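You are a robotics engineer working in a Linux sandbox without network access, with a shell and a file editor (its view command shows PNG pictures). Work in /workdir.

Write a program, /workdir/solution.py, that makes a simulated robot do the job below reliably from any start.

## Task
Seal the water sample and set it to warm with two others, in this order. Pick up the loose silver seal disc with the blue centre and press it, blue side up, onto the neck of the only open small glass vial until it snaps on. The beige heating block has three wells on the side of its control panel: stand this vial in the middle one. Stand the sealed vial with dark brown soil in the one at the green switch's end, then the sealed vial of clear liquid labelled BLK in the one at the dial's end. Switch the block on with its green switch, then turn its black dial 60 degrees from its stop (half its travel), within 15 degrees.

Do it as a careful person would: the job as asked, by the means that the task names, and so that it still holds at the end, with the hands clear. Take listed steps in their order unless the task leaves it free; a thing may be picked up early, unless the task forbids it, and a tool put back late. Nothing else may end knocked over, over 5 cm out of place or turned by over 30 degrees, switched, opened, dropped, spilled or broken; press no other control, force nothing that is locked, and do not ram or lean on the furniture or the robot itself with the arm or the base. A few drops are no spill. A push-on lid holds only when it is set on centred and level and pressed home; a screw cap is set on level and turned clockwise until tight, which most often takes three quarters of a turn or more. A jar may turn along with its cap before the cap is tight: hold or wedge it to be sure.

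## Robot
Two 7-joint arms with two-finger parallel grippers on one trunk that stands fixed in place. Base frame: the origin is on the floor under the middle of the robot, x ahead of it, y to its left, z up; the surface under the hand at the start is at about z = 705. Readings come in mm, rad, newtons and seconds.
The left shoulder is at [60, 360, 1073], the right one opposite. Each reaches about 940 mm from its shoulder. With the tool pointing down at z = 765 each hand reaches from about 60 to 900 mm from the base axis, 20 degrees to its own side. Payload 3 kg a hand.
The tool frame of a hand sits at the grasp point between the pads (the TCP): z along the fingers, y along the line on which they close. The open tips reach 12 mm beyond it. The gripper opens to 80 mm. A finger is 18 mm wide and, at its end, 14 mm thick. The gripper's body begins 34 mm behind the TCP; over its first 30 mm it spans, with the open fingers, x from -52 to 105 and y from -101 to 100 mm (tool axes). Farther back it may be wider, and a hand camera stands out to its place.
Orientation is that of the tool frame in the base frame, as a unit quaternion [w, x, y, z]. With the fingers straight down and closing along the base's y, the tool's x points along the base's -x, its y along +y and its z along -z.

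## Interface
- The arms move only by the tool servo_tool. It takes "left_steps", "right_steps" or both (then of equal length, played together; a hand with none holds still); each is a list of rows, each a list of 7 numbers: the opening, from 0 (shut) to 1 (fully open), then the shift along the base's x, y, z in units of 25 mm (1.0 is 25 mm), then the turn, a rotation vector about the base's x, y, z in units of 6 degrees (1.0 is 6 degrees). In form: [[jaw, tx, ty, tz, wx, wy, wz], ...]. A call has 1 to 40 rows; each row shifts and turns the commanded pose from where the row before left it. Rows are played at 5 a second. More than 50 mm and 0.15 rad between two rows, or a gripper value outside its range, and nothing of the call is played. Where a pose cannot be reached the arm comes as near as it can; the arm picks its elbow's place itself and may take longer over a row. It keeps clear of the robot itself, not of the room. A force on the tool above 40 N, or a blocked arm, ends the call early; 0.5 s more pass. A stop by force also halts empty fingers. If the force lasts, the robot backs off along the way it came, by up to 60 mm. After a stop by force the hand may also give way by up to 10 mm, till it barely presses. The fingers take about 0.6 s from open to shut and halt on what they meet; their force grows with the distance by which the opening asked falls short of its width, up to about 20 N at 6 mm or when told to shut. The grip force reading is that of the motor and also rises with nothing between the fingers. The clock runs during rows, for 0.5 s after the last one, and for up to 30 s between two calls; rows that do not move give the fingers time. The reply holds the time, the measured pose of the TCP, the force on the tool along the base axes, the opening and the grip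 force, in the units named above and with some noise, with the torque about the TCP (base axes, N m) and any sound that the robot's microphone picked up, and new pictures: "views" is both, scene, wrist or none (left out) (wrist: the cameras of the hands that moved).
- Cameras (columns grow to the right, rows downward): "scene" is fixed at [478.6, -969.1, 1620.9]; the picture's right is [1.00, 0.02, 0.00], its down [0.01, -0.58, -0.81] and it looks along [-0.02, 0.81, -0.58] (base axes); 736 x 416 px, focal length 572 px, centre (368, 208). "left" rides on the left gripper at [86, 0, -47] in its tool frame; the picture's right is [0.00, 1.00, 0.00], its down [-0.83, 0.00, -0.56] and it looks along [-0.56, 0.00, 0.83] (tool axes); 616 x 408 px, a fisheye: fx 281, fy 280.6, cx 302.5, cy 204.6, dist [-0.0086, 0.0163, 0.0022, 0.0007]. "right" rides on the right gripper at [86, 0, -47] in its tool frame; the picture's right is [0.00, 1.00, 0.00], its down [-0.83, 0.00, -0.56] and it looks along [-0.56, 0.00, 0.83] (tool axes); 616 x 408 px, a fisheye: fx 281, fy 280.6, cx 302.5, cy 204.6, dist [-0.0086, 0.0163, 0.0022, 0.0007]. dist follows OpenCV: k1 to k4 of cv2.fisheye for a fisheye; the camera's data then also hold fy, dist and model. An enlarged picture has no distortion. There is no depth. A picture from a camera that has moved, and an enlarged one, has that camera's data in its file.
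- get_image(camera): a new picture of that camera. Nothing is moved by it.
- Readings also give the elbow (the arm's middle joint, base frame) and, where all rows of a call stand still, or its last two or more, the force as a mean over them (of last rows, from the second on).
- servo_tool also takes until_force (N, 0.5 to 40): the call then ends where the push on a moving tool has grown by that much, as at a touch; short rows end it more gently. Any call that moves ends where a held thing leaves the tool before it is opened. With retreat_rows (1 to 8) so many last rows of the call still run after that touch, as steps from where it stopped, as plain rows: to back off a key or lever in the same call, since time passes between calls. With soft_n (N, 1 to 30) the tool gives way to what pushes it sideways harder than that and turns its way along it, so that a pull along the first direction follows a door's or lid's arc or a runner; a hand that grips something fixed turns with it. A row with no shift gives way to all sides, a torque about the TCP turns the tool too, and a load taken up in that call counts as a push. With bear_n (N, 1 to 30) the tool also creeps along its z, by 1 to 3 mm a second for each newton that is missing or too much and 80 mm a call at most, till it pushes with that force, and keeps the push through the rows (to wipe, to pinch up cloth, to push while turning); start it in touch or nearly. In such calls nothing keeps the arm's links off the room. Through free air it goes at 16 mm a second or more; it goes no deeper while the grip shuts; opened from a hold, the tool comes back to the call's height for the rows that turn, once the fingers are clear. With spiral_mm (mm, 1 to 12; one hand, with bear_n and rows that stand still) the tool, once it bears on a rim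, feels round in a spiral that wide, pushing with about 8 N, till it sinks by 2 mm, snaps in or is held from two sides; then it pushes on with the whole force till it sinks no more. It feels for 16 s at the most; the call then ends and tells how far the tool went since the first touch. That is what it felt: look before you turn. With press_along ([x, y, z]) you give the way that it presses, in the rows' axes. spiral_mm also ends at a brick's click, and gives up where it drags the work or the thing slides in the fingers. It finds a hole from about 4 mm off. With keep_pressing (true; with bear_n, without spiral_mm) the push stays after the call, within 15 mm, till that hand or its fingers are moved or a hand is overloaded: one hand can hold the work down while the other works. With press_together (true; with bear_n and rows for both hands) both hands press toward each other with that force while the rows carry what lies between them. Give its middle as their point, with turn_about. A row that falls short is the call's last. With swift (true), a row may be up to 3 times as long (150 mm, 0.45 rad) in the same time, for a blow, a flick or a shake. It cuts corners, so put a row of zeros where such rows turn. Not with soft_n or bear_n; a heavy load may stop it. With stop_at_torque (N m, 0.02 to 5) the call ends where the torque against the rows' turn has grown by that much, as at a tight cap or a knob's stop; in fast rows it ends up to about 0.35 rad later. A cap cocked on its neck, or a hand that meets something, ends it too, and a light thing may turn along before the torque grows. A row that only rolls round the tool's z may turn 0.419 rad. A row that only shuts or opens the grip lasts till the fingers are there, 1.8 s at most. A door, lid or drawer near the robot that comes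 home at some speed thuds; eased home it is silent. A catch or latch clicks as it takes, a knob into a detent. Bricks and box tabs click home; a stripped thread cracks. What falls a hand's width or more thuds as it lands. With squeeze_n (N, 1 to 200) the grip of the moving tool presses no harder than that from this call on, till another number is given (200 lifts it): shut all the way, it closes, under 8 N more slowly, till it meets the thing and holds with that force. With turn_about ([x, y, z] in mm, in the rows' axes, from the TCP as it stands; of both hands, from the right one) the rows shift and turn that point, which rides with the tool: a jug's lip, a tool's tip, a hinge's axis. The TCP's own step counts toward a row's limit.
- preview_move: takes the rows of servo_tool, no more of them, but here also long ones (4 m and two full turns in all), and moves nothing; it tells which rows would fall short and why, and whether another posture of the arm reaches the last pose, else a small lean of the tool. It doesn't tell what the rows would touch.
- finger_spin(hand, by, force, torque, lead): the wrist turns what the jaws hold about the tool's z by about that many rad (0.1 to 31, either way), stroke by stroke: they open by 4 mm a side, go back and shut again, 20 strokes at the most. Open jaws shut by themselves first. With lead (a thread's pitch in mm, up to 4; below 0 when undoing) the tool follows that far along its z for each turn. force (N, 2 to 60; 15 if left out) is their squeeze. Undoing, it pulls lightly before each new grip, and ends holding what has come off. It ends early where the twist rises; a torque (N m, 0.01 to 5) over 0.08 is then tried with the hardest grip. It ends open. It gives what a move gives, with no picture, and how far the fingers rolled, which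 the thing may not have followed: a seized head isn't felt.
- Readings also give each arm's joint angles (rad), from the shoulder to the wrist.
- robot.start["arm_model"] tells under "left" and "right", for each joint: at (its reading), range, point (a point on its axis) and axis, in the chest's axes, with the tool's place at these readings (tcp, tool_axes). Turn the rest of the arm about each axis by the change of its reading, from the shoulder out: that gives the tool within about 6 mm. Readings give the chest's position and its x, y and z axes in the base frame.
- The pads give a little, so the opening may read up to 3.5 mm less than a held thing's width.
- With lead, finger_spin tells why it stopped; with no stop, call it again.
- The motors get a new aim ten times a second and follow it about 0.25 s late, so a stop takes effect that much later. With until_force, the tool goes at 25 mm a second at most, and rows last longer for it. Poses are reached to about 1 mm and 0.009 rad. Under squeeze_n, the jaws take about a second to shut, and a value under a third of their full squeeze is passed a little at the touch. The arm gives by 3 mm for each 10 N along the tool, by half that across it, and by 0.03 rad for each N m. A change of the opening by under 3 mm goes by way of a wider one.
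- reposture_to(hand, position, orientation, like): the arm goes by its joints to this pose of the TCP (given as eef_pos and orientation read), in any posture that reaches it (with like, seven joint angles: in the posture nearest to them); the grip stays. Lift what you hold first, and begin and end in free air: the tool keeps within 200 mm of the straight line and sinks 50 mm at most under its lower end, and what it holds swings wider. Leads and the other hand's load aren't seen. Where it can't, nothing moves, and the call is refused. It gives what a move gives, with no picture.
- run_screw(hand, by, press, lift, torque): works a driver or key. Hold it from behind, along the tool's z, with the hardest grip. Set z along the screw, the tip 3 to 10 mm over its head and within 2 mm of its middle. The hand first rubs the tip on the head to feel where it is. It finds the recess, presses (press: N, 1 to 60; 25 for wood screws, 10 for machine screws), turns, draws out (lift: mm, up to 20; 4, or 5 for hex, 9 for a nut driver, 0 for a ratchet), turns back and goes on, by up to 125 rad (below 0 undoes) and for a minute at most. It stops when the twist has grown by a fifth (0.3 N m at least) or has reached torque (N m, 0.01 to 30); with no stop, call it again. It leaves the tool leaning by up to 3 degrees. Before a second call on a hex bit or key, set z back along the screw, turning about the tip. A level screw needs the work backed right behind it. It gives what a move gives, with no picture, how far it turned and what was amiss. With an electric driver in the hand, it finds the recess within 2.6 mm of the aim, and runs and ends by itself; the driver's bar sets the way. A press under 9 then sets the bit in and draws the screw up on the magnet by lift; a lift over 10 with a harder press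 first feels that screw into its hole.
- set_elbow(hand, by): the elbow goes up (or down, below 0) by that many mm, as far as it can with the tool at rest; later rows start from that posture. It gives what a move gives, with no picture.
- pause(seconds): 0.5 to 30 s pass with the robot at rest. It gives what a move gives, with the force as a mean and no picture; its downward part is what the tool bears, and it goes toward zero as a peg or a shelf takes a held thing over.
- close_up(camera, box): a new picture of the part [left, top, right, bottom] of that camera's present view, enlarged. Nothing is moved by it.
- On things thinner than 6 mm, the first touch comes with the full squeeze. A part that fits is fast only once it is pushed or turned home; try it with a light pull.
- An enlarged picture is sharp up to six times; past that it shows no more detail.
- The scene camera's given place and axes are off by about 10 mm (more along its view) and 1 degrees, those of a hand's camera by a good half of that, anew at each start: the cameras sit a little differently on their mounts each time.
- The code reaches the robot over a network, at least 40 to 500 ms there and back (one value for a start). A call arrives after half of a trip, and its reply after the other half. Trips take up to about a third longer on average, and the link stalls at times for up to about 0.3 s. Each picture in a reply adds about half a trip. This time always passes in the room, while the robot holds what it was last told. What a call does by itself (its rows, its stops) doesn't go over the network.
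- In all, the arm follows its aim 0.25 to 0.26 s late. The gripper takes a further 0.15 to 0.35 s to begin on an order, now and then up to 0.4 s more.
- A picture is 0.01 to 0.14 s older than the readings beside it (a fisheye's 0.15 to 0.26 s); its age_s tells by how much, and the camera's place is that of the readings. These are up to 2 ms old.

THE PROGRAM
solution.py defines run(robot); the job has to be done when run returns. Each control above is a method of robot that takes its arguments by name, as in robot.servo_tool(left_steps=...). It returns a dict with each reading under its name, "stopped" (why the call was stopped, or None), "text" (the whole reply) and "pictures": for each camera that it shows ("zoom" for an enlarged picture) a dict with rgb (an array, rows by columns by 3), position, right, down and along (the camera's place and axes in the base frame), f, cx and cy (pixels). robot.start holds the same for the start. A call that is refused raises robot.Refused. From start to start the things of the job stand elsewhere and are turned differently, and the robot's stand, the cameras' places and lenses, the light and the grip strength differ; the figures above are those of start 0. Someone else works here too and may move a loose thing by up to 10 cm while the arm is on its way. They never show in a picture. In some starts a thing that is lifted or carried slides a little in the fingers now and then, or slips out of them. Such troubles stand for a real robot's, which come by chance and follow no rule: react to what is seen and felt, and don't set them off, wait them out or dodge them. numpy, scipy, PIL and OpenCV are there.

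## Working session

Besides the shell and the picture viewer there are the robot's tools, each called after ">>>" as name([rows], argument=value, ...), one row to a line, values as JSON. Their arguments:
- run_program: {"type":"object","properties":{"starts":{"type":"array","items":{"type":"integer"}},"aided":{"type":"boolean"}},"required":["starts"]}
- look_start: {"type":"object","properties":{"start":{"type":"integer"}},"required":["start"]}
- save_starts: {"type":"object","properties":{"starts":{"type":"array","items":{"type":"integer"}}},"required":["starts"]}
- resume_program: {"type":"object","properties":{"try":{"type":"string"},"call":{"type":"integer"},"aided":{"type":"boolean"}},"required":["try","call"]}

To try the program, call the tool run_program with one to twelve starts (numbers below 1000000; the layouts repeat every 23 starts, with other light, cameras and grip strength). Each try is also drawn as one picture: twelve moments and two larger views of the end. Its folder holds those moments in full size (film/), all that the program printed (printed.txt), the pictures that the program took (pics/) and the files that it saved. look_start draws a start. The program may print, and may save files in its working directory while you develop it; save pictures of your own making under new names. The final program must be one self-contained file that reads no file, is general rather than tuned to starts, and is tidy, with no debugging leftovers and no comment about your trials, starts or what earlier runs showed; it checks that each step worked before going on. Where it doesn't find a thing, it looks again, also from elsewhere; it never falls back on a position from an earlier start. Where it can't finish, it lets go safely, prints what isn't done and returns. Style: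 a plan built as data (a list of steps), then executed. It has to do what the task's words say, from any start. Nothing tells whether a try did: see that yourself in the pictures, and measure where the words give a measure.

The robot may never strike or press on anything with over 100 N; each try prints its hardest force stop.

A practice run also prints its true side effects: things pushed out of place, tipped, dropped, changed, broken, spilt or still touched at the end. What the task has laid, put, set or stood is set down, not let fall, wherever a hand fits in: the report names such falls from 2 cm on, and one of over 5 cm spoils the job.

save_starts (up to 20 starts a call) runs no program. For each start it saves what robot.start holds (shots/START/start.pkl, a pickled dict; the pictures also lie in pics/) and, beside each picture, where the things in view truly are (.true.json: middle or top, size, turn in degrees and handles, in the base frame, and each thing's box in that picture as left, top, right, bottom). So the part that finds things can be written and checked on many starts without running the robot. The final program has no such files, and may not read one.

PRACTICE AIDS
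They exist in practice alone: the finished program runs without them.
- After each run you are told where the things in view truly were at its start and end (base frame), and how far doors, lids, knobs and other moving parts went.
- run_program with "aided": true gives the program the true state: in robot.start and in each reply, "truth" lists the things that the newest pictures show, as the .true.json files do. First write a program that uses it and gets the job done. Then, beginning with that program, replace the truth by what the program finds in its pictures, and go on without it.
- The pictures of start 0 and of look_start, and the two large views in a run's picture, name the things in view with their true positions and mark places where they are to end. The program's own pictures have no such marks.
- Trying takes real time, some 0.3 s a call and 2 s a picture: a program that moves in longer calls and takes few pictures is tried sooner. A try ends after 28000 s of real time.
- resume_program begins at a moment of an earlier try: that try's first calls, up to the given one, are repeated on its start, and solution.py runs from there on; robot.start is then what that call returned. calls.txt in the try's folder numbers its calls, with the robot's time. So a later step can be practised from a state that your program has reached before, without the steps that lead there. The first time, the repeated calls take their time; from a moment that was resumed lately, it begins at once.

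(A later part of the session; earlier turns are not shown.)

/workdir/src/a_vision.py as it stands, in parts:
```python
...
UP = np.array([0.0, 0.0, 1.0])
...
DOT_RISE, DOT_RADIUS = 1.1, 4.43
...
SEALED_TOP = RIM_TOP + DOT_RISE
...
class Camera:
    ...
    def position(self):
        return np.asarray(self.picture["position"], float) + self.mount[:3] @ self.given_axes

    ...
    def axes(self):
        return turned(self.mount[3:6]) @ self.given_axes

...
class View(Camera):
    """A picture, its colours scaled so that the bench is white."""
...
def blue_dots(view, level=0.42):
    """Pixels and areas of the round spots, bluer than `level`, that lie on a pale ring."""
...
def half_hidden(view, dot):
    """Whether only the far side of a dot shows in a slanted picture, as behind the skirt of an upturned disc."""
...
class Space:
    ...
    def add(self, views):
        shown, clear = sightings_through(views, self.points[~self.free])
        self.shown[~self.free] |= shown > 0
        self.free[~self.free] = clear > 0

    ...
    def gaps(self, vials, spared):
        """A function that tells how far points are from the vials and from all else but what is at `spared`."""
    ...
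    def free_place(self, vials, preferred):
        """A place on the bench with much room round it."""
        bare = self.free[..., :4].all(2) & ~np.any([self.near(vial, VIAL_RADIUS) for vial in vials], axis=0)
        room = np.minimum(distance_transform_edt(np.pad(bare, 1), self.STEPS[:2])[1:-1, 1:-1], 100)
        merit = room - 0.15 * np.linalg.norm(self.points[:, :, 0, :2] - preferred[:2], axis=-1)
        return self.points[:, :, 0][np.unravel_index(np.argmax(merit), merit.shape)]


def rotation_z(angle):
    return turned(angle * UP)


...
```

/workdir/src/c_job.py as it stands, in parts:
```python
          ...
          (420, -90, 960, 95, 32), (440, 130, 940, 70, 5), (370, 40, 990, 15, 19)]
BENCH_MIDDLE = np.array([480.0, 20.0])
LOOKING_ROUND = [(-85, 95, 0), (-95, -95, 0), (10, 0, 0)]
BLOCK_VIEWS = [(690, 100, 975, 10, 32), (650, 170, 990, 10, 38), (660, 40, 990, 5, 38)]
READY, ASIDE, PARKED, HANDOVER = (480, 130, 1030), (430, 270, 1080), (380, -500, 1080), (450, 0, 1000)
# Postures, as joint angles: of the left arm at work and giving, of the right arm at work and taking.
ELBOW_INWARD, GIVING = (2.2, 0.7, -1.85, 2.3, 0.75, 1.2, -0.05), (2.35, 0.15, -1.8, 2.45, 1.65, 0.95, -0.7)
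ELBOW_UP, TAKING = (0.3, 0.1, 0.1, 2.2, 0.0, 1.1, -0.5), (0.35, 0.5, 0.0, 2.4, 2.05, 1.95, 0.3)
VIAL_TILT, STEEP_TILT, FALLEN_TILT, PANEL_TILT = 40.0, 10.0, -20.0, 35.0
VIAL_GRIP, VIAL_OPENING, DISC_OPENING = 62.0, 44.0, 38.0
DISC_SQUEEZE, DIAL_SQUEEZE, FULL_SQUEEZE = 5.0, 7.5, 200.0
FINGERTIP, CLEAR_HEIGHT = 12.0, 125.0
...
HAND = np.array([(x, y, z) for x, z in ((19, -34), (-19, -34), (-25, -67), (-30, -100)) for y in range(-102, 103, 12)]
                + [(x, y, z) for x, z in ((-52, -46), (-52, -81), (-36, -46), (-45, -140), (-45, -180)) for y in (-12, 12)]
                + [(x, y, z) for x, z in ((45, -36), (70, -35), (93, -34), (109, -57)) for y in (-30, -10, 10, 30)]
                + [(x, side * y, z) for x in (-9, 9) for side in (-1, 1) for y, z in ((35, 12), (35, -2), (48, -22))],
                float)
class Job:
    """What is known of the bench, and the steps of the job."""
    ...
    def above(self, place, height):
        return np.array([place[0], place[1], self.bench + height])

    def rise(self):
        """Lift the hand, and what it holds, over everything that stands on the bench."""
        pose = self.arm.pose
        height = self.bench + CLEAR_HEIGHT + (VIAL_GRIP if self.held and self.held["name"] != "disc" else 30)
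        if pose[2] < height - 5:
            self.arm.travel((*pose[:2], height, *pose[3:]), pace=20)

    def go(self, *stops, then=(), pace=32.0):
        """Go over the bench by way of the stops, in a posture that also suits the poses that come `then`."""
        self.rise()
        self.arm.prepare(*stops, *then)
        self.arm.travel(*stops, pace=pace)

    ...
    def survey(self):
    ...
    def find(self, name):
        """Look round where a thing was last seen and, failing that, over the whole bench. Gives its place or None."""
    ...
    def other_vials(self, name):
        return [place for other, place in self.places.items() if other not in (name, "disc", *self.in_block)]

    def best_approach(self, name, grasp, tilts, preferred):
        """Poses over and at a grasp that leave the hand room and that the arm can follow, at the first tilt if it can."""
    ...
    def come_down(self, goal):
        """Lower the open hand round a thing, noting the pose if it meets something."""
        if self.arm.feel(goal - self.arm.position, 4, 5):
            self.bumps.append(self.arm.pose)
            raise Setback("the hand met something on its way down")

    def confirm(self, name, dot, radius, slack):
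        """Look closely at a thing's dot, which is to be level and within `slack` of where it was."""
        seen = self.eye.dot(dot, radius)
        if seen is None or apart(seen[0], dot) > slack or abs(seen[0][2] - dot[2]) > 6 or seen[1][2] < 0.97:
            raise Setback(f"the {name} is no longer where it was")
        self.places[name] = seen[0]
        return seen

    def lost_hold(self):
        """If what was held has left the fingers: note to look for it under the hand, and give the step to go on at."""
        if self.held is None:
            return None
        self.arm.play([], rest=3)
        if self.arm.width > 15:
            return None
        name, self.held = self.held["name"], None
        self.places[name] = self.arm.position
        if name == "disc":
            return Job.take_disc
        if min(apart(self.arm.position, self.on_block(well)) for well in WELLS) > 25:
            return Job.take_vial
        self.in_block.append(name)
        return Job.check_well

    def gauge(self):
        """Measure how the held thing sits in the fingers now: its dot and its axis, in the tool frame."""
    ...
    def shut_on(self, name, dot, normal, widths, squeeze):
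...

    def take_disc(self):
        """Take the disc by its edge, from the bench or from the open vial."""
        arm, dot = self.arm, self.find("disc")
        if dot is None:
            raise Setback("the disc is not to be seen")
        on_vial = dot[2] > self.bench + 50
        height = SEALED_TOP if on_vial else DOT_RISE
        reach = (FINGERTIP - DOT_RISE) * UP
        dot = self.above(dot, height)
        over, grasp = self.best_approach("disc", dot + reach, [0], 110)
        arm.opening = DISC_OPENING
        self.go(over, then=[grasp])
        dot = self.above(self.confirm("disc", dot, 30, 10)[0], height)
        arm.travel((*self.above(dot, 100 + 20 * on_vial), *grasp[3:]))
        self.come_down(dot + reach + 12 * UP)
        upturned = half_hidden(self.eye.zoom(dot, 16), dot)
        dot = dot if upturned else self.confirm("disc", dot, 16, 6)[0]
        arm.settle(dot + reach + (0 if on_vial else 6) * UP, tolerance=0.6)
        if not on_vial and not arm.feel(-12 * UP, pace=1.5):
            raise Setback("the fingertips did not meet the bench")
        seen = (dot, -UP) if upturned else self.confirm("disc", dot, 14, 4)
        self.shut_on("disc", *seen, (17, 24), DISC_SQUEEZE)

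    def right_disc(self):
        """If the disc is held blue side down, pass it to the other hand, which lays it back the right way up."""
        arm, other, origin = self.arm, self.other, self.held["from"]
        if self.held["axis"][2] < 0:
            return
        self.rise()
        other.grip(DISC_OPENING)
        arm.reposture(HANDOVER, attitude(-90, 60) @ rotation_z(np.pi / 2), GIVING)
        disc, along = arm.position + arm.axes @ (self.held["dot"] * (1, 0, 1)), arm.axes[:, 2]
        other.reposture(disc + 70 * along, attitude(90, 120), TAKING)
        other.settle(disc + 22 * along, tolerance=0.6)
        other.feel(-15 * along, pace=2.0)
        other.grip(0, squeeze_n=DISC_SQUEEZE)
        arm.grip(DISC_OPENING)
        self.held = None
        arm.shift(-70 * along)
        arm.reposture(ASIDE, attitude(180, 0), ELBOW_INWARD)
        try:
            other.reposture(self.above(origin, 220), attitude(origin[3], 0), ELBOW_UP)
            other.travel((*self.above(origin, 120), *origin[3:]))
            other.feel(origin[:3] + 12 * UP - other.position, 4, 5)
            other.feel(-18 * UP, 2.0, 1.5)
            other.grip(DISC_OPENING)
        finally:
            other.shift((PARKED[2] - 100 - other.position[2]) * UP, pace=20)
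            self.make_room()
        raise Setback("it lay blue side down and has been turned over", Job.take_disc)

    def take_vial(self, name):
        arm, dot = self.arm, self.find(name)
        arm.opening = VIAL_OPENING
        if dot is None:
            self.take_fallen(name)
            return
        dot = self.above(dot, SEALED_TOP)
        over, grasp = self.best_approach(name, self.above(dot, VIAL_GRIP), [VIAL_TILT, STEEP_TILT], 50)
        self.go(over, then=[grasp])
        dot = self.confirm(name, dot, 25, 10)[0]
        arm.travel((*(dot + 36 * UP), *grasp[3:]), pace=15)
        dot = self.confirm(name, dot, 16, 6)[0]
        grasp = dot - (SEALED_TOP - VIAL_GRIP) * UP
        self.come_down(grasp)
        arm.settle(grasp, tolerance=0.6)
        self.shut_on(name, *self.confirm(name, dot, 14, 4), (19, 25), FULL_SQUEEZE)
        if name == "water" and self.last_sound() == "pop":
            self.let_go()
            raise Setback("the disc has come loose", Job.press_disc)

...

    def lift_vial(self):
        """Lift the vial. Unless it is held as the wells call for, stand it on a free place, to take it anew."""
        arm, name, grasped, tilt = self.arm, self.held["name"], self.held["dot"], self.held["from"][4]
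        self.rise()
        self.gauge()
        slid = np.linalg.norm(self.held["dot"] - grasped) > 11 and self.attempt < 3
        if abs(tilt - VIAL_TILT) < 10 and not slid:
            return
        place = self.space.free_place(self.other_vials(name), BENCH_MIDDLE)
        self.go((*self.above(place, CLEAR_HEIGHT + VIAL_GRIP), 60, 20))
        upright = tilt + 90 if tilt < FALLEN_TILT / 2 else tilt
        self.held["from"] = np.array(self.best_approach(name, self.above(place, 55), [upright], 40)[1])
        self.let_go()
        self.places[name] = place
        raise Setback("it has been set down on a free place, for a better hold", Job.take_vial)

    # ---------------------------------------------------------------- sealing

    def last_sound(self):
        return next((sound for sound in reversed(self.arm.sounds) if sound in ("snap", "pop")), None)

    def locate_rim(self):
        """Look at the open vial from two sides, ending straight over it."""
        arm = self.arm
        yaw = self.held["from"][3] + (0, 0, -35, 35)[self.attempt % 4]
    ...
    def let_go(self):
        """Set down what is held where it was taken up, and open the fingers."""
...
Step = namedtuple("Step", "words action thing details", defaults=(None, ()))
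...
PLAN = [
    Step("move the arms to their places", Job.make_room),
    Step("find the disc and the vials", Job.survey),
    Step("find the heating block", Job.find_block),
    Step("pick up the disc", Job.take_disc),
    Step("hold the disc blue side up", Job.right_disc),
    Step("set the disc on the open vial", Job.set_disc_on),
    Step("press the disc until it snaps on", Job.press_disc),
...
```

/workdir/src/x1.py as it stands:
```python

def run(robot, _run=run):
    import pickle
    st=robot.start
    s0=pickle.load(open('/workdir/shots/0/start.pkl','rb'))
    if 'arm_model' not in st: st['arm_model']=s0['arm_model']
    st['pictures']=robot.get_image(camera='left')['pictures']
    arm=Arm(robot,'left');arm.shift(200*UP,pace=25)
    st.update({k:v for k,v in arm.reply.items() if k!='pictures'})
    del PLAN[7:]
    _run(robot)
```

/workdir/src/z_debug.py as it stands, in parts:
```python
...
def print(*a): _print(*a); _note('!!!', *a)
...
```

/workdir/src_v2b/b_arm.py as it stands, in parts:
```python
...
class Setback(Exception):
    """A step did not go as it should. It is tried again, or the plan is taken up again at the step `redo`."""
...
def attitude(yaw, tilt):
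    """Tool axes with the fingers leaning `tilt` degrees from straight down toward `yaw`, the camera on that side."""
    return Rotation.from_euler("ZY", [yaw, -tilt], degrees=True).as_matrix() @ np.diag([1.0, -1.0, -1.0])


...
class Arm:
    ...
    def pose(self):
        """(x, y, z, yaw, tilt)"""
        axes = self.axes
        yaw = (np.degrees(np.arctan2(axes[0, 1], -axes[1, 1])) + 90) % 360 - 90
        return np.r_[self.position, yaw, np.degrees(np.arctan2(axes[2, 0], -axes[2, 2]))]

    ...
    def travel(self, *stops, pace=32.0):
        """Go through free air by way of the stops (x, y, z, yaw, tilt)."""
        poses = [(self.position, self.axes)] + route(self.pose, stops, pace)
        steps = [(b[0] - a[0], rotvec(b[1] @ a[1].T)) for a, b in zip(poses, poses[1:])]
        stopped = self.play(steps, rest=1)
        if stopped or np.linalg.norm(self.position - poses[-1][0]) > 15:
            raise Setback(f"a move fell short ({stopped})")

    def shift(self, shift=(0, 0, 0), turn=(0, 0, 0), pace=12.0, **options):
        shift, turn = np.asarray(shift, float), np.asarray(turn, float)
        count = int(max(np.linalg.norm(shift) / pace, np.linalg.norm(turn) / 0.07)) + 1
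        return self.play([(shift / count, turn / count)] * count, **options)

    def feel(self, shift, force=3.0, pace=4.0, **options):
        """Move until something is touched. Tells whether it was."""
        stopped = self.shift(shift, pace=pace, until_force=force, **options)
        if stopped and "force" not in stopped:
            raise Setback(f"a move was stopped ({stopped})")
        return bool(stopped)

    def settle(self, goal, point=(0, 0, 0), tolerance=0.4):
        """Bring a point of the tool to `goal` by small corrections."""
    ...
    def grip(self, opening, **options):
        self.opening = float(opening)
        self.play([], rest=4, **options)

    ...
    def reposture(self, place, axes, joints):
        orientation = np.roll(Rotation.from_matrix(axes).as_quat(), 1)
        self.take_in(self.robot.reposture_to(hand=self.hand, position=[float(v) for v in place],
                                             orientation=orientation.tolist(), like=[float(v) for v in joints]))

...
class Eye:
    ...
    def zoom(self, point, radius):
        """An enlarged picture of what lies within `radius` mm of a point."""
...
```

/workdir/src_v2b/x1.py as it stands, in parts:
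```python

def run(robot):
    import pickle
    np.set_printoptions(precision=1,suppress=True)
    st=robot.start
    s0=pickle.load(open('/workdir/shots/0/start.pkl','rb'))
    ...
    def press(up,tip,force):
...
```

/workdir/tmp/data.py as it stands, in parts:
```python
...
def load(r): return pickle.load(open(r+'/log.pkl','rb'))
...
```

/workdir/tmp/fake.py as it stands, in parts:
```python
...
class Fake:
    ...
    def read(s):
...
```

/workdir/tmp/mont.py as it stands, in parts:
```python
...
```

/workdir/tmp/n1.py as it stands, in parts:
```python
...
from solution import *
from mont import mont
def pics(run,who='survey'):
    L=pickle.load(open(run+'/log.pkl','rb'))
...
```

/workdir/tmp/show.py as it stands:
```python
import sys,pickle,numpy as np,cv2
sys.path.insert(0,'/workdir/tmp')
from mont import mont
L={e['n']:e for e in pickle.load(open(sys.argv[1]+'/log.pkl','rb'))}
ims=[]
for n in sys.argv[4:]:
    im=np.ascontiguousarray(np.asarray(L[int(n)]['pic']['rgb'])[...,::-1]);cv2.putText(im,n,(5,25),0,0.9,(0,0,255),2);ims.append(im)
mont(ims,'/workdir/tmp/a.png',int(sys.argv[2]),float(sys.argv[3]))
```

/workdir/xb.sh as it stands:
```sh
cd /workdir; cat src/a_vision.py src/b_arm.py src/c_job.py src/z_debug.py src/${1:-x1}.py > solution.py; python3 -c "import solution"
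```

>>> resume_program(try="029_start52", call=86)

```text
start 52: the program ran to its end; ended at 310 s after 81 calls; force stops 0; side effects: none; picture: runs/032_start52/film.png
truly, at the start (base frame, mm): uncrimped water vial middle [480.0, -120.0, 742.0], turned -90.0 degrees; middle front block well top [881.0, 60.0, 791.0], turned -90.0 degrees; uncrimped soil vial middle [480.0, 50.0, 742.0], turned -90.0 degrees; left front block well top [881.0, 102.0, 791.0], turned -90.0 degrees; blank headspace vial middle [420.0, 209.0, 743.0], turned -142.0 degrees; right front block well top [881.0, 18.0, 791.0], turned -90.0 degrees; heating block switch middle [794.0, 132.0, 747.0], turned to -7.0 degrees (shut -7.0, open 7.0); block temperature dial middle [792.0, 0.0, 752.0], turned to 0.0 degrees (shut 0.0, open 120.0); headspace vial middle [668.0, -112.0, 747.0], turned -107.0 degrees; crimper lever middle [911.0, -228.0, 1029.0], turned to -0.0 degrees (shut 0.0, open 60.0); headspace vial middle [668.0, -76.0, 747.0], turned -94.0 degrees; yellow tube cap middle [634.0, 224.0, 803.0], turned -84.0 degrees; crimped oil vial middle [632.0, -40.0, 747.0], turned -104.0 degrees; solvent beaker middle [630.0, -280.0, 741.0], turned -90.0 degrees; crimper jaw middle [860.0, -200.0, 838.0], slid to -0.0 (shut 0.0, open 27.0); crimp cap middle [480.0, 50.0, 782.0], turned -90.0 degrees
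truly, at the end (base frame, mm): uncrimped water vial middle [480.0, -120.0, 742.0], turned -90.0 degrees; middle front block well top [881.0, 60.0, 791.0], turned -90.0 degrees; uncrimped soil vial middle [480.0, 50.0, 742.0], turned -90.0 degrees; left front block well top [881.0, 102.0, 791.0], turned -90.0 degrees; blank headspace vial middle [420.0, 209.0, 743.0], turned -142.0 degrees; right front block well top [881.0, 18.0, 791.0], turned -90.0 degrees; heating block switch middle [794.0, 132.0, 747.0], turned to -7.0 degrees (shut -7.0, open 7.0); block temperature dial middle [792.0, 0.0, 752.0], turned to 0.0 degrees (shut 0.0, open 120.0); crimp cap middle [480.0, 50.0, 782.0], turned -90.0 degrees; yellow tube cap middle [634.0, 224.0, 803.0], turned -84.0 degrees; orange-capped sample tube middle [634.0, 192.0, 759.0], turned -100.0 degrees; yellow-capped sample tube middle [634.0, 224.0, 757.0], turned -84.0 degrees; empty tube middle [666.0, 192.0, 759.0], turned -96.0 degrees; green-capped sample tube middle [634.0, 256.0, 759.0], turned -71.0 degrees; empty tube middle [666.0, 224.0, 759.0], turned -76.0 degrees; blue-capped sample tube middle [634.0, 288.0, 759.0], turned -108.0 degrees
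truly, parts that move: heating block switch turns from -7 (shut) to 7 (open) degrees: -7 at the start, -7 to -7 on the way, -7 at the end; block temperature dial turns from 0 (shut) to 120 (open) degrees: 0 at the start, 0 to 0 on the way, 0 at the end; crimper lever turns from 0 (shut) to 60 (open) degrees: -0 at the start, -0 to -0 on the way, -0 at the end; crimper jaw slides from 0 (shut) to 27 (open) mm: -0 at the start, -0 to -0 on the way, -0 at the end
pick up the disc: the disc is no longer where it was
pick up the disc: the disc is no longer where it was
pick up the disc: the disc is no longer where it was
pick up the disc: the disc is no longer where it was
pick up the disc: the disc is no longer where it was
pick up the disc: the disc is no longer where it was
pick up the disc: the disc is no longer where it was
Not done: pick up the disc; hold the disc blue side up; set the disc on the open vial; press the disc until it snaps on
```

```bash
cd /workdir; R=runs/032_start52; grep -v "get_image\|settle\|prepare\|swivel" $R/trace.txt | cut -c1-150 | sed -n 16,32p; grep best_app $R/trace.txt | tr '\n' ' '; python3 tmp/show.py $R 4 0.5 $(grep "close_up.*disc" $R/trace.txt | head -4 | cut -d' ' -f1)
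```

```text
22 travel<go<views_from t202 [474.4   3.  953.2] F [ 0.3  0.3 -0.6] w 38.4 el 98 
24 travel<go<views_from t204 [ 559.7 -165.1  954.4] F [ 0.1  0.1 -0.5] w 38.4 el 53 
26 travel<go<views_from t207 [603.8 -31.4 954. ] F [ 1.4 -0.4 -0.9] w 38.4 el 67 
    = recognise (704.4, {'soil': [479.0, 50.0, 779.0], 'water': [479.0, -119.0, 704.0], 'disc': [595.0, -37.0, 703.0]}, [(78.8, 0.89, 0.21), (78.8, 0.
    = best_approach (110, 0)
28 travel<go<take_disc t212 [595.9 -37.4 864.8] F [-0.3  0.4 -0.2] w 38.4 el 60 
29 close_up zoom<dot<confirm
    = dot_pose None
!!! pick up the disc: the disc is no longer where it was
30 travel<go<views_from t217 [473.8   3.1 953.7] F [0.6 0.7 0.2] w 38.4 el 98 
32 travel<go<views_from t220 [ 561.4 -166.4  955.6] F [-0.1 -0.5  0.1] w 38.4 el 55 
34 travel<go<views_from t222 [603.8 -32.4 954.2] F [-0.2 -0.8  0. ] w 38.4 el 70 
    = recognise (704.4, {'soil': [479.0, 51.0, 780.0], 'water': [479.0, -117.0, 704.0], 'disc': [595.0, -37.0, 704.0]}, [(79.4, 0.88, 0.25), (79.1, 1.
    = best_approach (110, 0)
36 travel<go<take_disc t227 [595.  -36.  865.1] F [-0.3  0.2 -0.2] w 38.4 el 59 
37 close_up zoom<dot<confirm
    = dot_pose None
    = best_approach (110, 0)     = best_approach (110, 0)     = best_approach (110, 0)     = best_approach (110, 0)     = best_approach (110, 0)     = best_approach (110, 0)     = best_approach (110, 0) Traceback (most recent call last):
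  File "/workdir/tmp/show.py", line 8, in <module>
    mont(ims,'/workdir/tmp/a.png',int(sys.argv[2]),float(sys.argv[3]))
    ~~~~^^^^^^^^^^^^^^^^^^^^^^^^^^^^^^^^^^^^^^^^^^^^^^^^^^^^^^^^^^^^^^
  File "/workdir/tmp/mont.py", line 4, in mont
    h=max(i.shape[0] for i in ims); w=max(i.shape[1] for i in ims)
ValueError: max() iterable argument is empty
```

View /workdir/tmp/a.png

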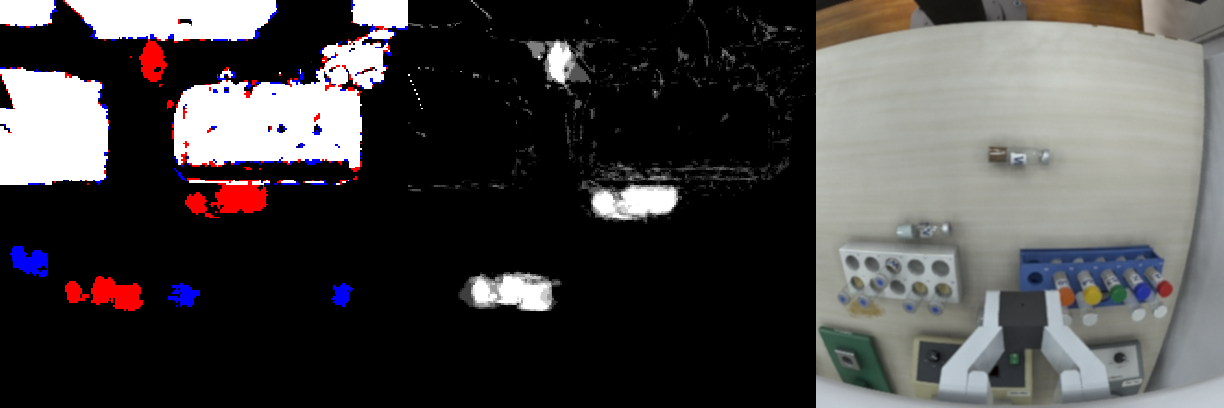

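```bash
cd /workdir; R=runs/032_start52; python3 tmp/show.py $R 3 0.6 29 37 27
cat > tmp/n8.py <<'E'
from n1 import *
import types
np.set_printoptions(precision=1,suppress=True)
run='runs/032_start52'
L=pickle.load(open(run+'/log.pkl','rb'));G=[e for e in L if e['call']=='get_image']
st=pickle.load(open('shots/0/start.pkl','rb'));job=Job(types.SimpleNamespace(start=st));mount=job.eye.mount
job.views_from=lambda poses:[View(e['pic'],mount) for e in G[:6]]
job.survey();job.space.add([View(e['pic'],mount) for e in G[6:10]])
g=job.above(job.places['disc'],12);gaps=job.space.gaps(job.other_vials('disc'),g)
for yaw in range(-40,251,20):
    r=np.minimum(gaps(g+HAND@attitude(yaw,0).T),25);print(yaw,r.min().round(1),r.mean().round(1),(r<2).sum(),r[-12:].min().round(1),end=' | ')
v=View([e for e in L if e['n']==29][0]['pic'],mount,np.median([x.white for x in job.scene.views],0))
print([(l,[(p.round(),a) for p,a in blue_dots(v,l)]) for l in (.42,.28,.19,.13)],np.pi*(DOT_RADIUS*v.focal[0]/np.linalg.norm(v.position-g))**2)
E
python3 tmp/n8.py
```

```text
Traceback (most recent call last):
  File "/workdir/tmp/n8.py", line 11, in <module>
    r=np.minimum(gaps(g+HAND@attitude(yaw,0).T),25);print(yaw,r.min().round(1),r.mean().round(1),(r<2).sum(),r[-12:].min().round(1),end=' | ')
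                                                    ~~~~~^^^^^^^^^^^^^^^^^^^^^^^^^^^^^^^^^^^^^^^^^^^^^^^^^^^^^^^^^^^^^^^^^^^^^^^^^^^^^^^^^^^^^
TypeError: print() got an unexpected keyword argument 'end'
```

View /workdir/tmp/a.png

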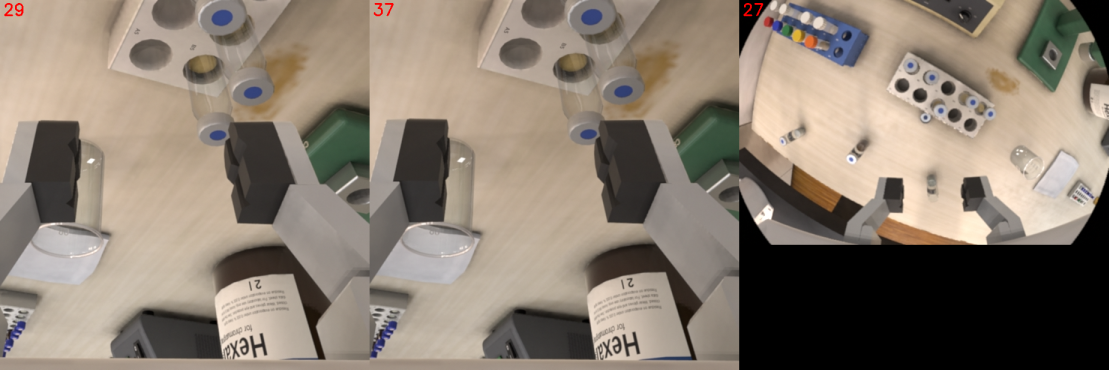

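```bash
cd /workdir; python3 - <<'E'
s=open('src/x1.py').read()
l="    st['pictures']=robot.get_image(camera='left')['pictures']\n"
s=s.replace(l,'').replace("    del PLAN",l+"    del PLAN");open('src/x1.py','w').write(s)
s=open('tmp/n1.py').read()
s=s.replace("from mont import mont","from mont import mont\nfrom builtins import print");open('tmp/n1.py','w').write(s)
E
python3 tmp/n8.py
```

```text
-40 0.0 16.8 20 0.1 | -20 0.0 18.4 15 0.0 | 0 0.0 18.3 19 1.7 | 20 0.0 18.1 12 0.0 | 40 0.0 16.3 23 0.0 | 60 0.0 16.0 20 0.0 | 80 0.0 17.5 13 0.0 | 100 0.0 17.8 14 0.0 | 120 0.0 17.4 16 0.0 | 140 0.0 16.9 15 0.1 | 160 0.0 16.6 11 0.0 | 180 0.0 15.4 18 1.7 | 200 0.0 15.8 13 0.0 | 220 0.0 16.1 19 0.0 | 240 0.0 17.3 14 0.0 | [(0.42, [(array([370.,  29.]), 692.0), (array([421., 154.]), 431.0), (array([363., 225.]), 301.0)]), (0.28, [(array([370.,  29.]), 826.0), (array([421., 154.]), 533.0), (array([363., 225.]), 389.0)]), (0.19, [(array([370.,  29.]), 963.0), (array([421., 154.]), 640.0), (array([363., 225.]), 484.0)]), (0.13, [(array([421., 154.]), 775.0), (array([363., 225.]), 616.0), (array([151., 268.]), 18.0), (array([ 96., 430.]), 9791.0), (array([224., 572.]), 1912.0)])] 570.6809449555047
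```

```bash
cd /workdir; cat > src/x3.py <<'E'

def run(robot, _run=run):
    first = [True]; orig = Job.right_disc
    def right_disc(job):
        if first[0]: first[0] = False; job.held['axis'] = -job.held['axis']
        orig(job)
    Job.right_disc = right_disc
    PLAN[4] = PLAN[4]._replace(action=right_disc)
    del PLAN[7:]
    _run(robot)
E
sh xb.sh x3
```

```text
(no output)
```

>>> run_program(starts=[0], aided=true)

```text
start 0: the program ran to its end; ended at 117 s after 57 calls; force stops 0; side effects: hs open/cap is still touched; picture: runs/033_start0/film.png
truly, at the start (base frame, mm): uncrimped water vial middle [430.0, -70.0, 742.0], turned -90.0 degrees; middle front block well top [831.0, 110.0, 791.0], turned -90.0 degrees; uncrimped soil vial middle [430.0, 100.0, 742.0], turned -90.0 degrees; left front block well top [831.0, 152.0, 791.0], turned -90.0 degrees; blank headspace vial middle [463.0, 262.0, 743.0], turned 147.0 degrees; right front block well top [831.0, 68.0, 791.0], turned -90.0 degrees; heating block switch middle [744.0, 182.0, 747.0], turned to -7.0 degrees (shut -7.0, open 7.0); block temperature dial middle [742.0, 50.0, 752.0], turned to 0.0 degrees (shut 0.0, open 120.0); crimper lever middle [861.0, -178.0, 1029.0], turned to -0.0 degrees (shut 0.0, open 60.0); crimper jaw middle [810.0, -150.0, 838.0], slid to -0.0 (shut 0.0, open 27.0); solvent beaker middle [580.0, -230.0, 741.0], turned -90.0 degrees; yellow tube cap middle [584.0, 274.0, 803.0], turned -84.0 degrees; headspace vial middle [618.0, -62.0, 747.0], turned -107.0 degrees; headspace vial middle [618.0, -26.0, 747.0], turned -94.0 degrees; dispenser plunger middle [870.0, -380.0, 1007.0], slid to -0.0 (shut 0.0, open 28.0); crimp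 cap middle [430.0, 100.0, 782.0], turned -90.0 degrees
truly, at the end (base frame, mm): uncrimped water vial middle [430.0, -70.0, 742.0], turned -90.0 degrees; middle front block well top [831.0, 110.0, 791.0], turned -90.0 degrees; uncrimped soil vial middle [430.0, 100.0, 742.0], turned -90.0 degrees; left front block well top [831.0, 152.0, 791.0], turned -90.0 degrees; blank headspace vial middle [463.0, 262.0, 743.0], turned 147.0 degrees; right front block well top [831.0, 68.0, 791.0], turned -90.0 degrees; heating block switch middle [744.0, 182.0, 747.0], turned to -7.0 degrees (shut -7.0, open 7.0); block temperature dial middle [742.0, 50.0, 752.0], turned to 0.0 degrees (shut 0.0, open 120.0); crimp cap middle [378.0, -493.0, 1081.0], turned 57.0 degrees; crimp cap middle [430.0, 100.0, 782.0], turned -90.0 degrees; yellow tube cap middle [584.0, 274.0, 803.0], turned -84.0 degrees; orange-capped sample tube middle [584.0, 242.0, 759.0], turned -100.0 degrees; headspace vial middle [618.0, 82.0, 747.0], turned -105.0 degrees; empty tube middle [616.0, 242.0, 759.0], turned -96.0 degrees; crimped oil vial middle [582.0, 10.0, 747.0], turned -104.0 degrees; headspace vial middle [618.0, 46.0, 747.0], turned -68.0 degrees
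truly, parts that move: heating block switch turns from -7 (shut) to 7 (open) degrees: -7 at the start, -7 to -7 on the way, -7 at the end; block temperature dial turns from 0 (shut) to 120 (open) degrees: 0 at the start, 0 to 0 on the way, 0 at the end; crimper lever turns from 0 (shut) to 60 (open) degrees: -0 at the start, -0 to -0 on the way, -0 at the end; crimper jaw slides from 0 (shut) to 27 (open) mm: -0 at the start, -0 to -0 on the way, -0 at the end; dispenser plunger slides from 0 (shut) to 28 (open) mm: -0 at the start, -0 to -0 on the way, -0 at the end
hold the disc blue side up: it found no way there; nothing moved
Traceback (most recent call last):
  File "solution.py", line 1442, in run
    try: _run0(_Spy(robot))
         ~~~~~^^^^^^^^^^^^^
  File "solution.py", line 1376, in run
    step.action(job, *step.details)
    ~~~~~~~~~~~^^^^^^^^^^^^^^^^^^^^
  File "solution.py", line 1451, in right_disc
    orig(job)
    ~~~~^^^^^
  File "solution.py", line 1032, in right_disc
    arm, other, origin = self.arm, self.other, self.held["from"]
                                               ~~~~~~~~~^^^^^^^^
TypeError: 'NoneType' object is not subscriptable
```

```bash
cd /workdir; R=runs/033_start0; grep -v "get_image\|close_up\|prepare\|swivel" $R/trace.txt | cut -c1-150 | tail -32 | head -22
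```

```text
41 R:reposture<right_disc<right_disc t89 [451.1 -70.2 959. ] F [-0.4 -0.8 -0.7] w 38.1 el -300 
42 R:shift<settle<right_disc t91 [450.  -28.9 982.1] F [ 0.8 -0.2  0. ] w 38.1 el -291 
43 R:shift<settle<right_disc t92 [449.8 -27.4 983.7] F [0.6 0.3 0.8] w 38.1 el -295 
44 R:shift<settle<right_disc t93 [450.  -28.8 983.8] F [-0.5  0.5  0.5] w 38.1 el -295 
45 R:shift<settle<right_disc t94 [450.  -28.7 983.8] F [ 0.5 -0.2 -0.4] w 38.1 el -295 
46 R:shift<settle<right_disc t95 [450.8 -27.6 983.8] F [-0.2 -0.3 -0.6] w 38.1 el -292 
47 R:shift<settle<right_disc t96 [451.1 -28.8 982.8] F [-0.4 -1.6 -0.7] w 38.1 el -290 
48 R:shift<settle<right_disc t97 [450.  -28.8 983.6] F [1.3 0.9 0.2] w 38.1 el -290 
49 R:shift<feel<right_disc t100 [450.2 -15.4 990.9] F [-1.1 -0.6 -0.3] w 38.1 el -286 
50 R:grip<right_disc<right_disc t102 [450.1 -15.2 991.4] F [-2.9 -0.6  0.4] w 21.0 el -286 
51 grip<right_disc<right_disc t104 [ 449.8    0.2 1000. ] F [0.7 0.7 0.6] w 38.2 el 266 
52 shift<right_disc<right_disc t107 [ 450.7   58.8 1036.3] F [-0.4  0.2 -0.1] w 38.2 el 244 
53 reposture<right_disc<right_disc t109 [ 430.1  270.6 1079.7] F [0.2 0.9 0.8] w 38.2 el 146 
55 R:shift<right_disc<right_disc t110 [450.7 -17.  980. ] F [0.  0.  0.2] w 21.0 el -283 
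56 R:travel<make_room<right_disc t115 [ 377.7 -498.7 1078.4] F [ 0.1 -0.4  0.7] w 21.0 el -472 
57 reposture<make_room<right_disc t117 [ 480.4  129.8 1030.2] F [-0.5  0.8  1.2] w 38.2 el 159 
!!! hold the disc blue side up: it found no way there; nothing moved
!!! Traceback (most recent call last):
  File "solution.py", line 1442, in run
    try: _run0(_Spy(robot))
         ~~~~~^^^^^^^^^^^^^
  File "solution.py", line 1376, in run
```

```bash
cd /workdir; python3 - <<'E'
p='src/c_job.py';s=open(p).read()
def rep(a,b,n=1):
    global s
    assert s.count(a)==n,(a,s.count(a));s=s.replace(a,b)
rep('''# Postures, as joint angles: of the left arm at work and giving, of the right arm at work and taking.
ELBOW_INWARD, GIVING = (2.2, 0.7, -1.85, 2.3, 0.75, 1.2, -0.05), (2.35, 0.15, -1.8, 2.45, 1.65, 0.95, -0.7)
ELBOW_UP, TAKING = (0.3, 0.1, 0.1, 2.2, 0.0, 1.1, -0.5), (0.35, 0.5, 0.0, 2.4, 2.05, 1.95, 0.3)
''','''# Postures of the left arm, as joint angles: at work, and when it hands something over.
ELBOW_INWARD, GIVING = (2.2, 0.7, -1.85, 2.3, 0.75, 1.2, -0.05), (2.35, 0.15, -1.8, 2.45, 1.65, 0.95, -0.7)
''')
rep("BENCH_MIDDLE = np.array([480.0, 20.0])\n","BENCH_MIDDLE, BENCH_RIGHT = np.array([[480.0, 20.0], [420.0, -200.0]])\n")
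a=s.index('    def take_disc(self):');b=s.index('    def take_vial(self, name):')
s=s[:a]+'''    def take_disc(self):
        """Take the disc by its edge, from the bench or from the open vial."""
        arm, dot = self.arm, self.find("disc")
        if dot is None:
            raise Setback("the disc is not to be seen")
        on_vial = dot[2] > self.bench + 50
        height = SEALED_TOP if on_vial else DOT_RISE
        dot = self.above(dot, height)
        over, grasp = self.best_approach("disc", self.above(dot, height + FINGERTIP), [0, VIAL_TILT], 110)
        point = np.array([-6.5 * (grasp[4] > 0), 0, FINGERTIP - DOT_RISE])
        arm.opening = DISC_OPENING
        self.go(over, then=[grasp])
        dot = self.above(self.confirm("disc", dot, 30, 10)[0], height)
        arm.travel((*self.above(dot, 120 if on_vial else 100), *grasp[3:]))
        self.come_down(dot + 12 * UP - arm.axes @ point)
        upturned = half_hidden(self.eye.zoom(dot, 16), dot)
        dot = dot if upturned else self.confirm("disc", dot, 16, 6)[0]
        arm.settle(dot + (0 if on_vial else 6) * UP, point, 0.6)
        if not on_vial and not arm.feel(-12 * UP, pace=1.5):
            raise Setback("the fingertips did not meet the bench")
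        self.shut_on("disc", *((dot, -UP) if upturned else self.confirm("disc", dot, 14, 4)), (17, 24), DISC_SQUEEZE)

    def lift_disc(self):
        """Lift the disc. Unless it is held squarely and blue side up, lay it on a free place, to take it anew."""
        self.rise()
        if self.held["from"][4] > 10:
            self.move_to_free_place(FINGERTIP, self.held["from"][4])
            raise Setback("it has been laid on a free place, for a better hold", Job.take_disc)
        if self.held["axis"][2] > 0:
            self.turn_disc_over()
            raise Setback("it lay blue side down and has been turned over", Job.take_disc)

    def turn_disc_over(self):
        """Pass the disc to the other hand, which takes it from the blue side and lays it on a free place."""
        arm, other = self.arm, self.other
        place = self.space.free_place(self.other_vials("disc"), BENCH_RIGHT)
        arm.reposture(HANDOVER, attitude(-90, 60) @ rotation_z(np.pi / 2), GIVING)
        disc, along = arm.position + arm.axes @ (self.held["dot"] * (1, 0, 1)), arm.axes[:, 2]
        other.opening = DISC_OPENING
        other.travel((*(disc + 150 * along + 60 * UP), 90, 90), (*(disc + 50 * along), 90, 120))
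        other.settle(disc + 22 * along, tolerance=1.0)
        other.feel(-15 * along, pace=2.0)
        other.grip(0, squeeze_n=DISC_SQUEEZE)
        arm.grip(DISC_OPENING)
        self.held, self.places["disc"] = None, place
        try:
            arm.shift(-70 * along)
            arm.reposture(ASIDE, attitude(180, 0), ELBOW_INWARD)
            other.travel((*self.above(place, 260), 120, 0), (*self.above(place, 120), 180, 0))
            other.feel(self.above(place, FINGERTIP + 12) - other.position, 4, 5)
            other.feel(-18 * UP, 2.0, 1.5)
        finally:
            other.grip(DISC_OPENING)
            other.travel((*other.position[:2], self.bench + 260, *other.pose[3:]), (*PARKED, 180, 0))

'''+s[b:]
a=s.index('    def lift_vial(self):');b=s.index('    # ---------------------------------------------------------------- sealing')
s=s[:a]+'''    def lift_vial(self):
        """Lift the vial. Unless it is held as the wells call for, stand it on a free place, to take it anew."""
        grasped, tilt = self.held["dot"], self.held["from"][4]
        self.rise()
        self.gauge()
        if abs(tilt - VIAL_TILT) > 10 or (np.linalg.norm(self.held["dot"] - grasped) > 11 and self.attempt < 3):
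            self.move_to_free_place(SEALED_TOP - 20, tilt + 90 if tilt < FALLEN_TILT / 2 else tilt)
            raise Setback("it has been stood on a free place, for a better hold", Job.take_vial)

    def move_to_free_place(self, height, tilt):
        name = self.held["name"]
        place = self.space.free_place(self.other_vials(name), BENCH_MIDDLE)
        self.go((*self.above(place, CLEAR_HEIGHT + VIAL_GRIP), 60, 20))
        self.held["from"] = np.array(self.best_approach(name, self.above(place, height), [tilt], 40)[1])
        self.let_go()
        self.places[name] = place

'''+s[b:]
rep('''    Step("hold the disc blue side up", Job.right_disc),
''','''    Step("lift the disc, blue side up", Job.lift_disc),
''')
rep('''        """If what was held has left the fingers: note to look for it under the hand, and give the step to go on at."""
''','''        """If what was held has left the fingers: note to look for it under the hand, and give the step to go on at."""
''')
rep('''        try:
            arm.shift(-70 * along)''','''        try:
            arm.shift(-70 * along)''')
rep('''            other.feel(-18 * UP, 2.0, 1.5)
        finally:
''','''            other.feel(-18 * UP, 2.0, 1.5)
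        except (Setback, self.robot.Refused) as trouble:
            raise Setback(f"the other hand did not lay it down: {trouble}", Job.take_disc) from None
        finally:
''')
open(p,'w').write(s)
p='src/a_vision.py';s=open(p).read()
rep("[1:-1, 1:-1], 100)","[1:-1, 1:-1], 115)")
open(p,'w').write(s)
E
sed -i 's/right_disc/lift_disc/g' src/x3.py; sh xb.sh x3
```

```text
(no output)
```

>>> run_program(starts=[6], aided=true)

```text
start 6: the program ran to its end; ended at 277 s after 122 calls; force stops 0; side effects: none; picture: runs/034_start6/film.png
truly, at the start (base frame, mm): uncrimped water vial middle [480.0, -120.0, 742.0], turned -90.0 degrees; uncrimped soil vial middle [480.0, 50.0, 742.0], turned -90.0 degrees; left front block well top [881.0, 102.0, 791.0], turned -90.0 degrees; blank headspace vial middle [420.0, 209.0, 743.0], turned -142.0 degrees; right front block well top [881.0, 18.0, 791.0], turned -90.0 degrees; heating block switch middle [794.0, 132.0, 747.0], turned to -7.0 degrees (shut -7.0, open 7.0); block temperature dial middle [792.0, 0.0, 752.0], turned to 0.0 degrees (shut 0.0, open 120.0); yellow tube cap middle [634.0, 224.0, 803.0], turned -84.0 degrees; green-capped sample tube middle [634.0, 256.0, 759.0], turned -71.0 degrees; blue-capped sample tube middle [634.0, 288.0, 759.0], turned -108.0 degrees; orange-capped sample tube middle [634.0, 192.0, 759.0], turned -100.0 degrees; yellow-capped sample tube middle [634.0, 224.0, 757.0], turned -84.0 degrees; red-capped sample tube middle [634.0, 320.0, 759.0], turned -108.0 degrees; empty tube middle [666.0, 224.0, 759.0], turned -76.0 degrees; empty tube middle [666.0, 288.0, 759.0], turned -100.0 degrees; empty tube middle [666.0, 192.0, 759.0], turned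 -96.0 degrees
truly, at the end (base frame, mm): uncrimped water vial middle [480.0, -120.0, 742.0], turned -90.0 degrees; middle front block well top [881.0, 60.0, 791.0], turned -90.0 degrees; uncrimped soil vial middle [480.0, 50.0, 742.0], turned -90.0 degrees; left front block well top [881.0, 102.0, 791.0], turned -90.0 degrees; blank headspace vial middle [420.0, 209.0, 743.0], turned -142.0 degrees; right front block well top [881.0, 18.0, 791.0], turned -90.0 degrees; heating block switch middle [794.0, 132.0, 747.0], turned to -7.0 degrees (shut -7.0, open 7.0); block temperature dial middle [792.0, 0.0, 752.0], turned to 0.0 degrees (shut 0.0, open 120.0); crimp cap middle [480.0, -120.0, 782.0], turned 41.0 degrees; crimp cap middle [480.0, 50.0, 782.0], turned -90.0 degrees; crimped oil vial middle [632.0, -40.0, 747.0], turned -104.0 degrees; headspace vial middle [668.0, -112.0, 747.0], turned -107.0 degrees; headspace vial middle [668.0, -76.0, 747.0], turned -94.0 degrees; headspace rack middle [650.0, -40.0, 722.0], turned -90.0 degrees; headspace vial middle [668.0, -4.0, 747.0], turned -68.0 degrees; solvent beaker middle [630.0, -280.0, 741.0], turned -90.0 degrees
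truly, parts that move: heating block switch turns from -7 (shut) to 7 (open) degrees: -7 at the start, -7 to -7 on the way, -7 at the end; block temperature dial turns from 0 (shut) to 120 (open) degrees: 0 at the start, 0 to 0 on the way, 0 at the end; crimper jaw slides from 0 (shut) to 27 (open) mm: -0 at the start, -0 to -0 on the way, -0 at the end; fume cupboard fan knob turns from 0 (shut) to 180 (open) degrees: -0 at the start, -0 to -0 on the way, -0 at the end
lift the disc, blue side up: it lay blue side down and has been turned over
lift the disc, blue side up: it lay blue side down and has been turned over
```

```bash
cd /workdir; R=runs/034_start6; grep -v "get_image\|close_up\|settle\|swivel\|views_from\|recognise" $R/trace.txt | cut -c1-140 | sed -n '22,62p'; sh xb.sh x1
```

```text
43 R:shift<feel<turn_disc_over t91 [450.5 -15.6 990.2] F [ 0.5  0.3 -0.3] w 38.4 el -325 
44 R:grip<turn_disc_over<lift_disc t94 [450.2 -15.7 990.2] F [-1.3  0.4  0.6] w 20.7 el -322 
45 grip<turn_disc_over<lift_disc t95 [ 450.3    0.1 1000.1] F [-0.2 -0.3  0.1] w 38.1 el 266 
46 shift<turn_disc_over<lift_disc t98 [ 449.9   60.9 1035.6] F [ 1.1  0.3 -0.3] w 38.1 el 242 
47 reposture<turn_disc_over<lift_disc t100 [ 430.1  270.7 1080.4] F [ 0.3  0.1 -0.2] w 38.1 el 148 
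48 R:travel<turn_disc_over<lift_disc t108 [ 510.7 -215.6  824.5] F [0.1 0.8 0.2] w 20.7 el -327 
49 R:shift<feel<turn_disc_over t113 [ 510.5 -215.6  728.7] F [0.1 0.2 0.1] w 20.7 el -305 
50 R:shift<feel<turn_disc_over t116 [ 510.7 -215.4  717.4] F [ 0.  -0.3 -0.2] w 20.7 el -306 row 10 (right hand): TOUCH
51 R:grip<turn_disc_over<lift_disc t118 [ 510.7 -215.4  717.4] F [ 0.9 -0.1 -0.1] w 38.0 el -306 
52 R:travel<turn_disc_over<lift_disc t124 [ 379.6 -499.9 1079.1] F [-1.  -0.2  0.6] w 38.0 el -351 
!!! lift the disc, blue side up: it lay blue side down and has been turned over
57 reposture<prepare<go t136 [ 475.9 -319.5  954.1] F [-0.3  0.1 -0.1] w 38.1 el 67 
58 reposture<prepare<go t137 [ 476.5 -319.5  955.3] F [0.5 0.  0.1] w 38.1 el 73 
    = best_approach (150, 0)
61 travel<go<take_disc t147 [ 508.8 -216.   866.2] F [ 0.5 -0.1  0.4] w 38.1 el 105 
    = dot_pose ([509.09, -214.65, 707.2], [-1.1, 0.8])
63 travel<take_disc t148 [ 509.4 -215.2  804.6] F [0.3 0.7 0.1] w 38.1 el 96 
64 shift<feel<come_down t152 [ 509.6 -214.8  729.2] F [0.2 0.  0.4] w 38.1 el 83 
    = dot_pose None
    = half_hidden True
67 shift<feel<take_disc t156 [ 509.1 -215.   717.3] F [-0.2 -0.4 -0.3] w 38.1 el 84 row 7: TOUCH
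68 grip<shut_on<take_disc t159 [ 509.  -215.1  717.3] F [-0.4 -0.8  0.9] w 21.0 el 84 
69 travel<rise<lift_disc t162 [ 508.8 -215.2  859.5] F [ 0.  -1.6 -0.3] w 21.0 el 110 
70 reposture<turn_disc_over<lift_disc t165 [450.3   0.6 999.5] F [ 0.4 -0.3  0. ] w 21.0 el 271 
71 R:travel<turn_disc_over<lift_disc t173 [450.7 -52.7 969. ] F [-0.2  1.   0.8] w 38.0 el -345 
73 R:shift<feel<turn_disc_over t177 [449.7 -14.7 989.1] F [-0.2  0.5  0. ] w 38.0 el -334 
74 R:grip<turn_disc_over<lift_disc t181 [449.9 -15.  989. ] F [-0.7  0.5  0.7] w 20.6 el -334 
75 grip<turn_disc_over<lift_disc t183 [450.1   0.2 999.8] F [ 0.5 -0.4 -0.7] w 37.9 el 271 
76 shift<turn_disc_over<lift_disc t185 [ 449.4   60.4 1035.3] F [ 0.4  0.9 -0.6] w 37.9 el 243 
77 reposture<turn_disc_over<lift_disc t188 [ 429.9  269.6 1079.5] F [ 0.1 -0.4 -0.1] w 37.9 el 149 
78 R:travel<turn_disc_over<lift_disc t196 [ 425.  -229.6  825.3] F [-0.6  0.   0.2] w 20.6 el -334 
79 R:shift<feel<turn_disc_over t201 [ 425.2 -229.6  729.3] F [-0.6  0.5  0. ] w 20.6 el -308 
80 R:shift<feel<turn_disc_over t204 [ 425.5 -229.2  717.3] F [-0.4 -0.5  0.1] w 20.6 el -304 row 11 (right hand): TOUCH
81 R:grip<turn_disc_over<lift_disc t206 [ 425.2 -230.2  717.3] F [-0.3  0.2 -0.5] w 37.4 el -304 
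82 R:travel<turn_disc_over<lift_disc t211 [ 380.7 -499.6 1080.1] F [-0.8  0.2 -0.7] w 37.4 el -333 
!!! lift the disc, blue side up: it lay blue side down and has been turned over
    = best_approach (130, 0)
89 travel<go<take_disc t231 [ 423.1 -228.6  865.4] F [-1.   0.  -0.5] w 37.9 el 73 
    = dot_pose ([423.44, -230.02, 705.25], [0.1, -0.3])
91 travel<take_disc t233 [ 424.2 -230.3  804.6] F [-0.4  0.  -0.9] w 37.9 el 57 
92 shift<feel<come_down t237 [ 423.9 -230.5  729.2] F [ 0.7 -0.5 -0.6] w 37.9 el 46 
```

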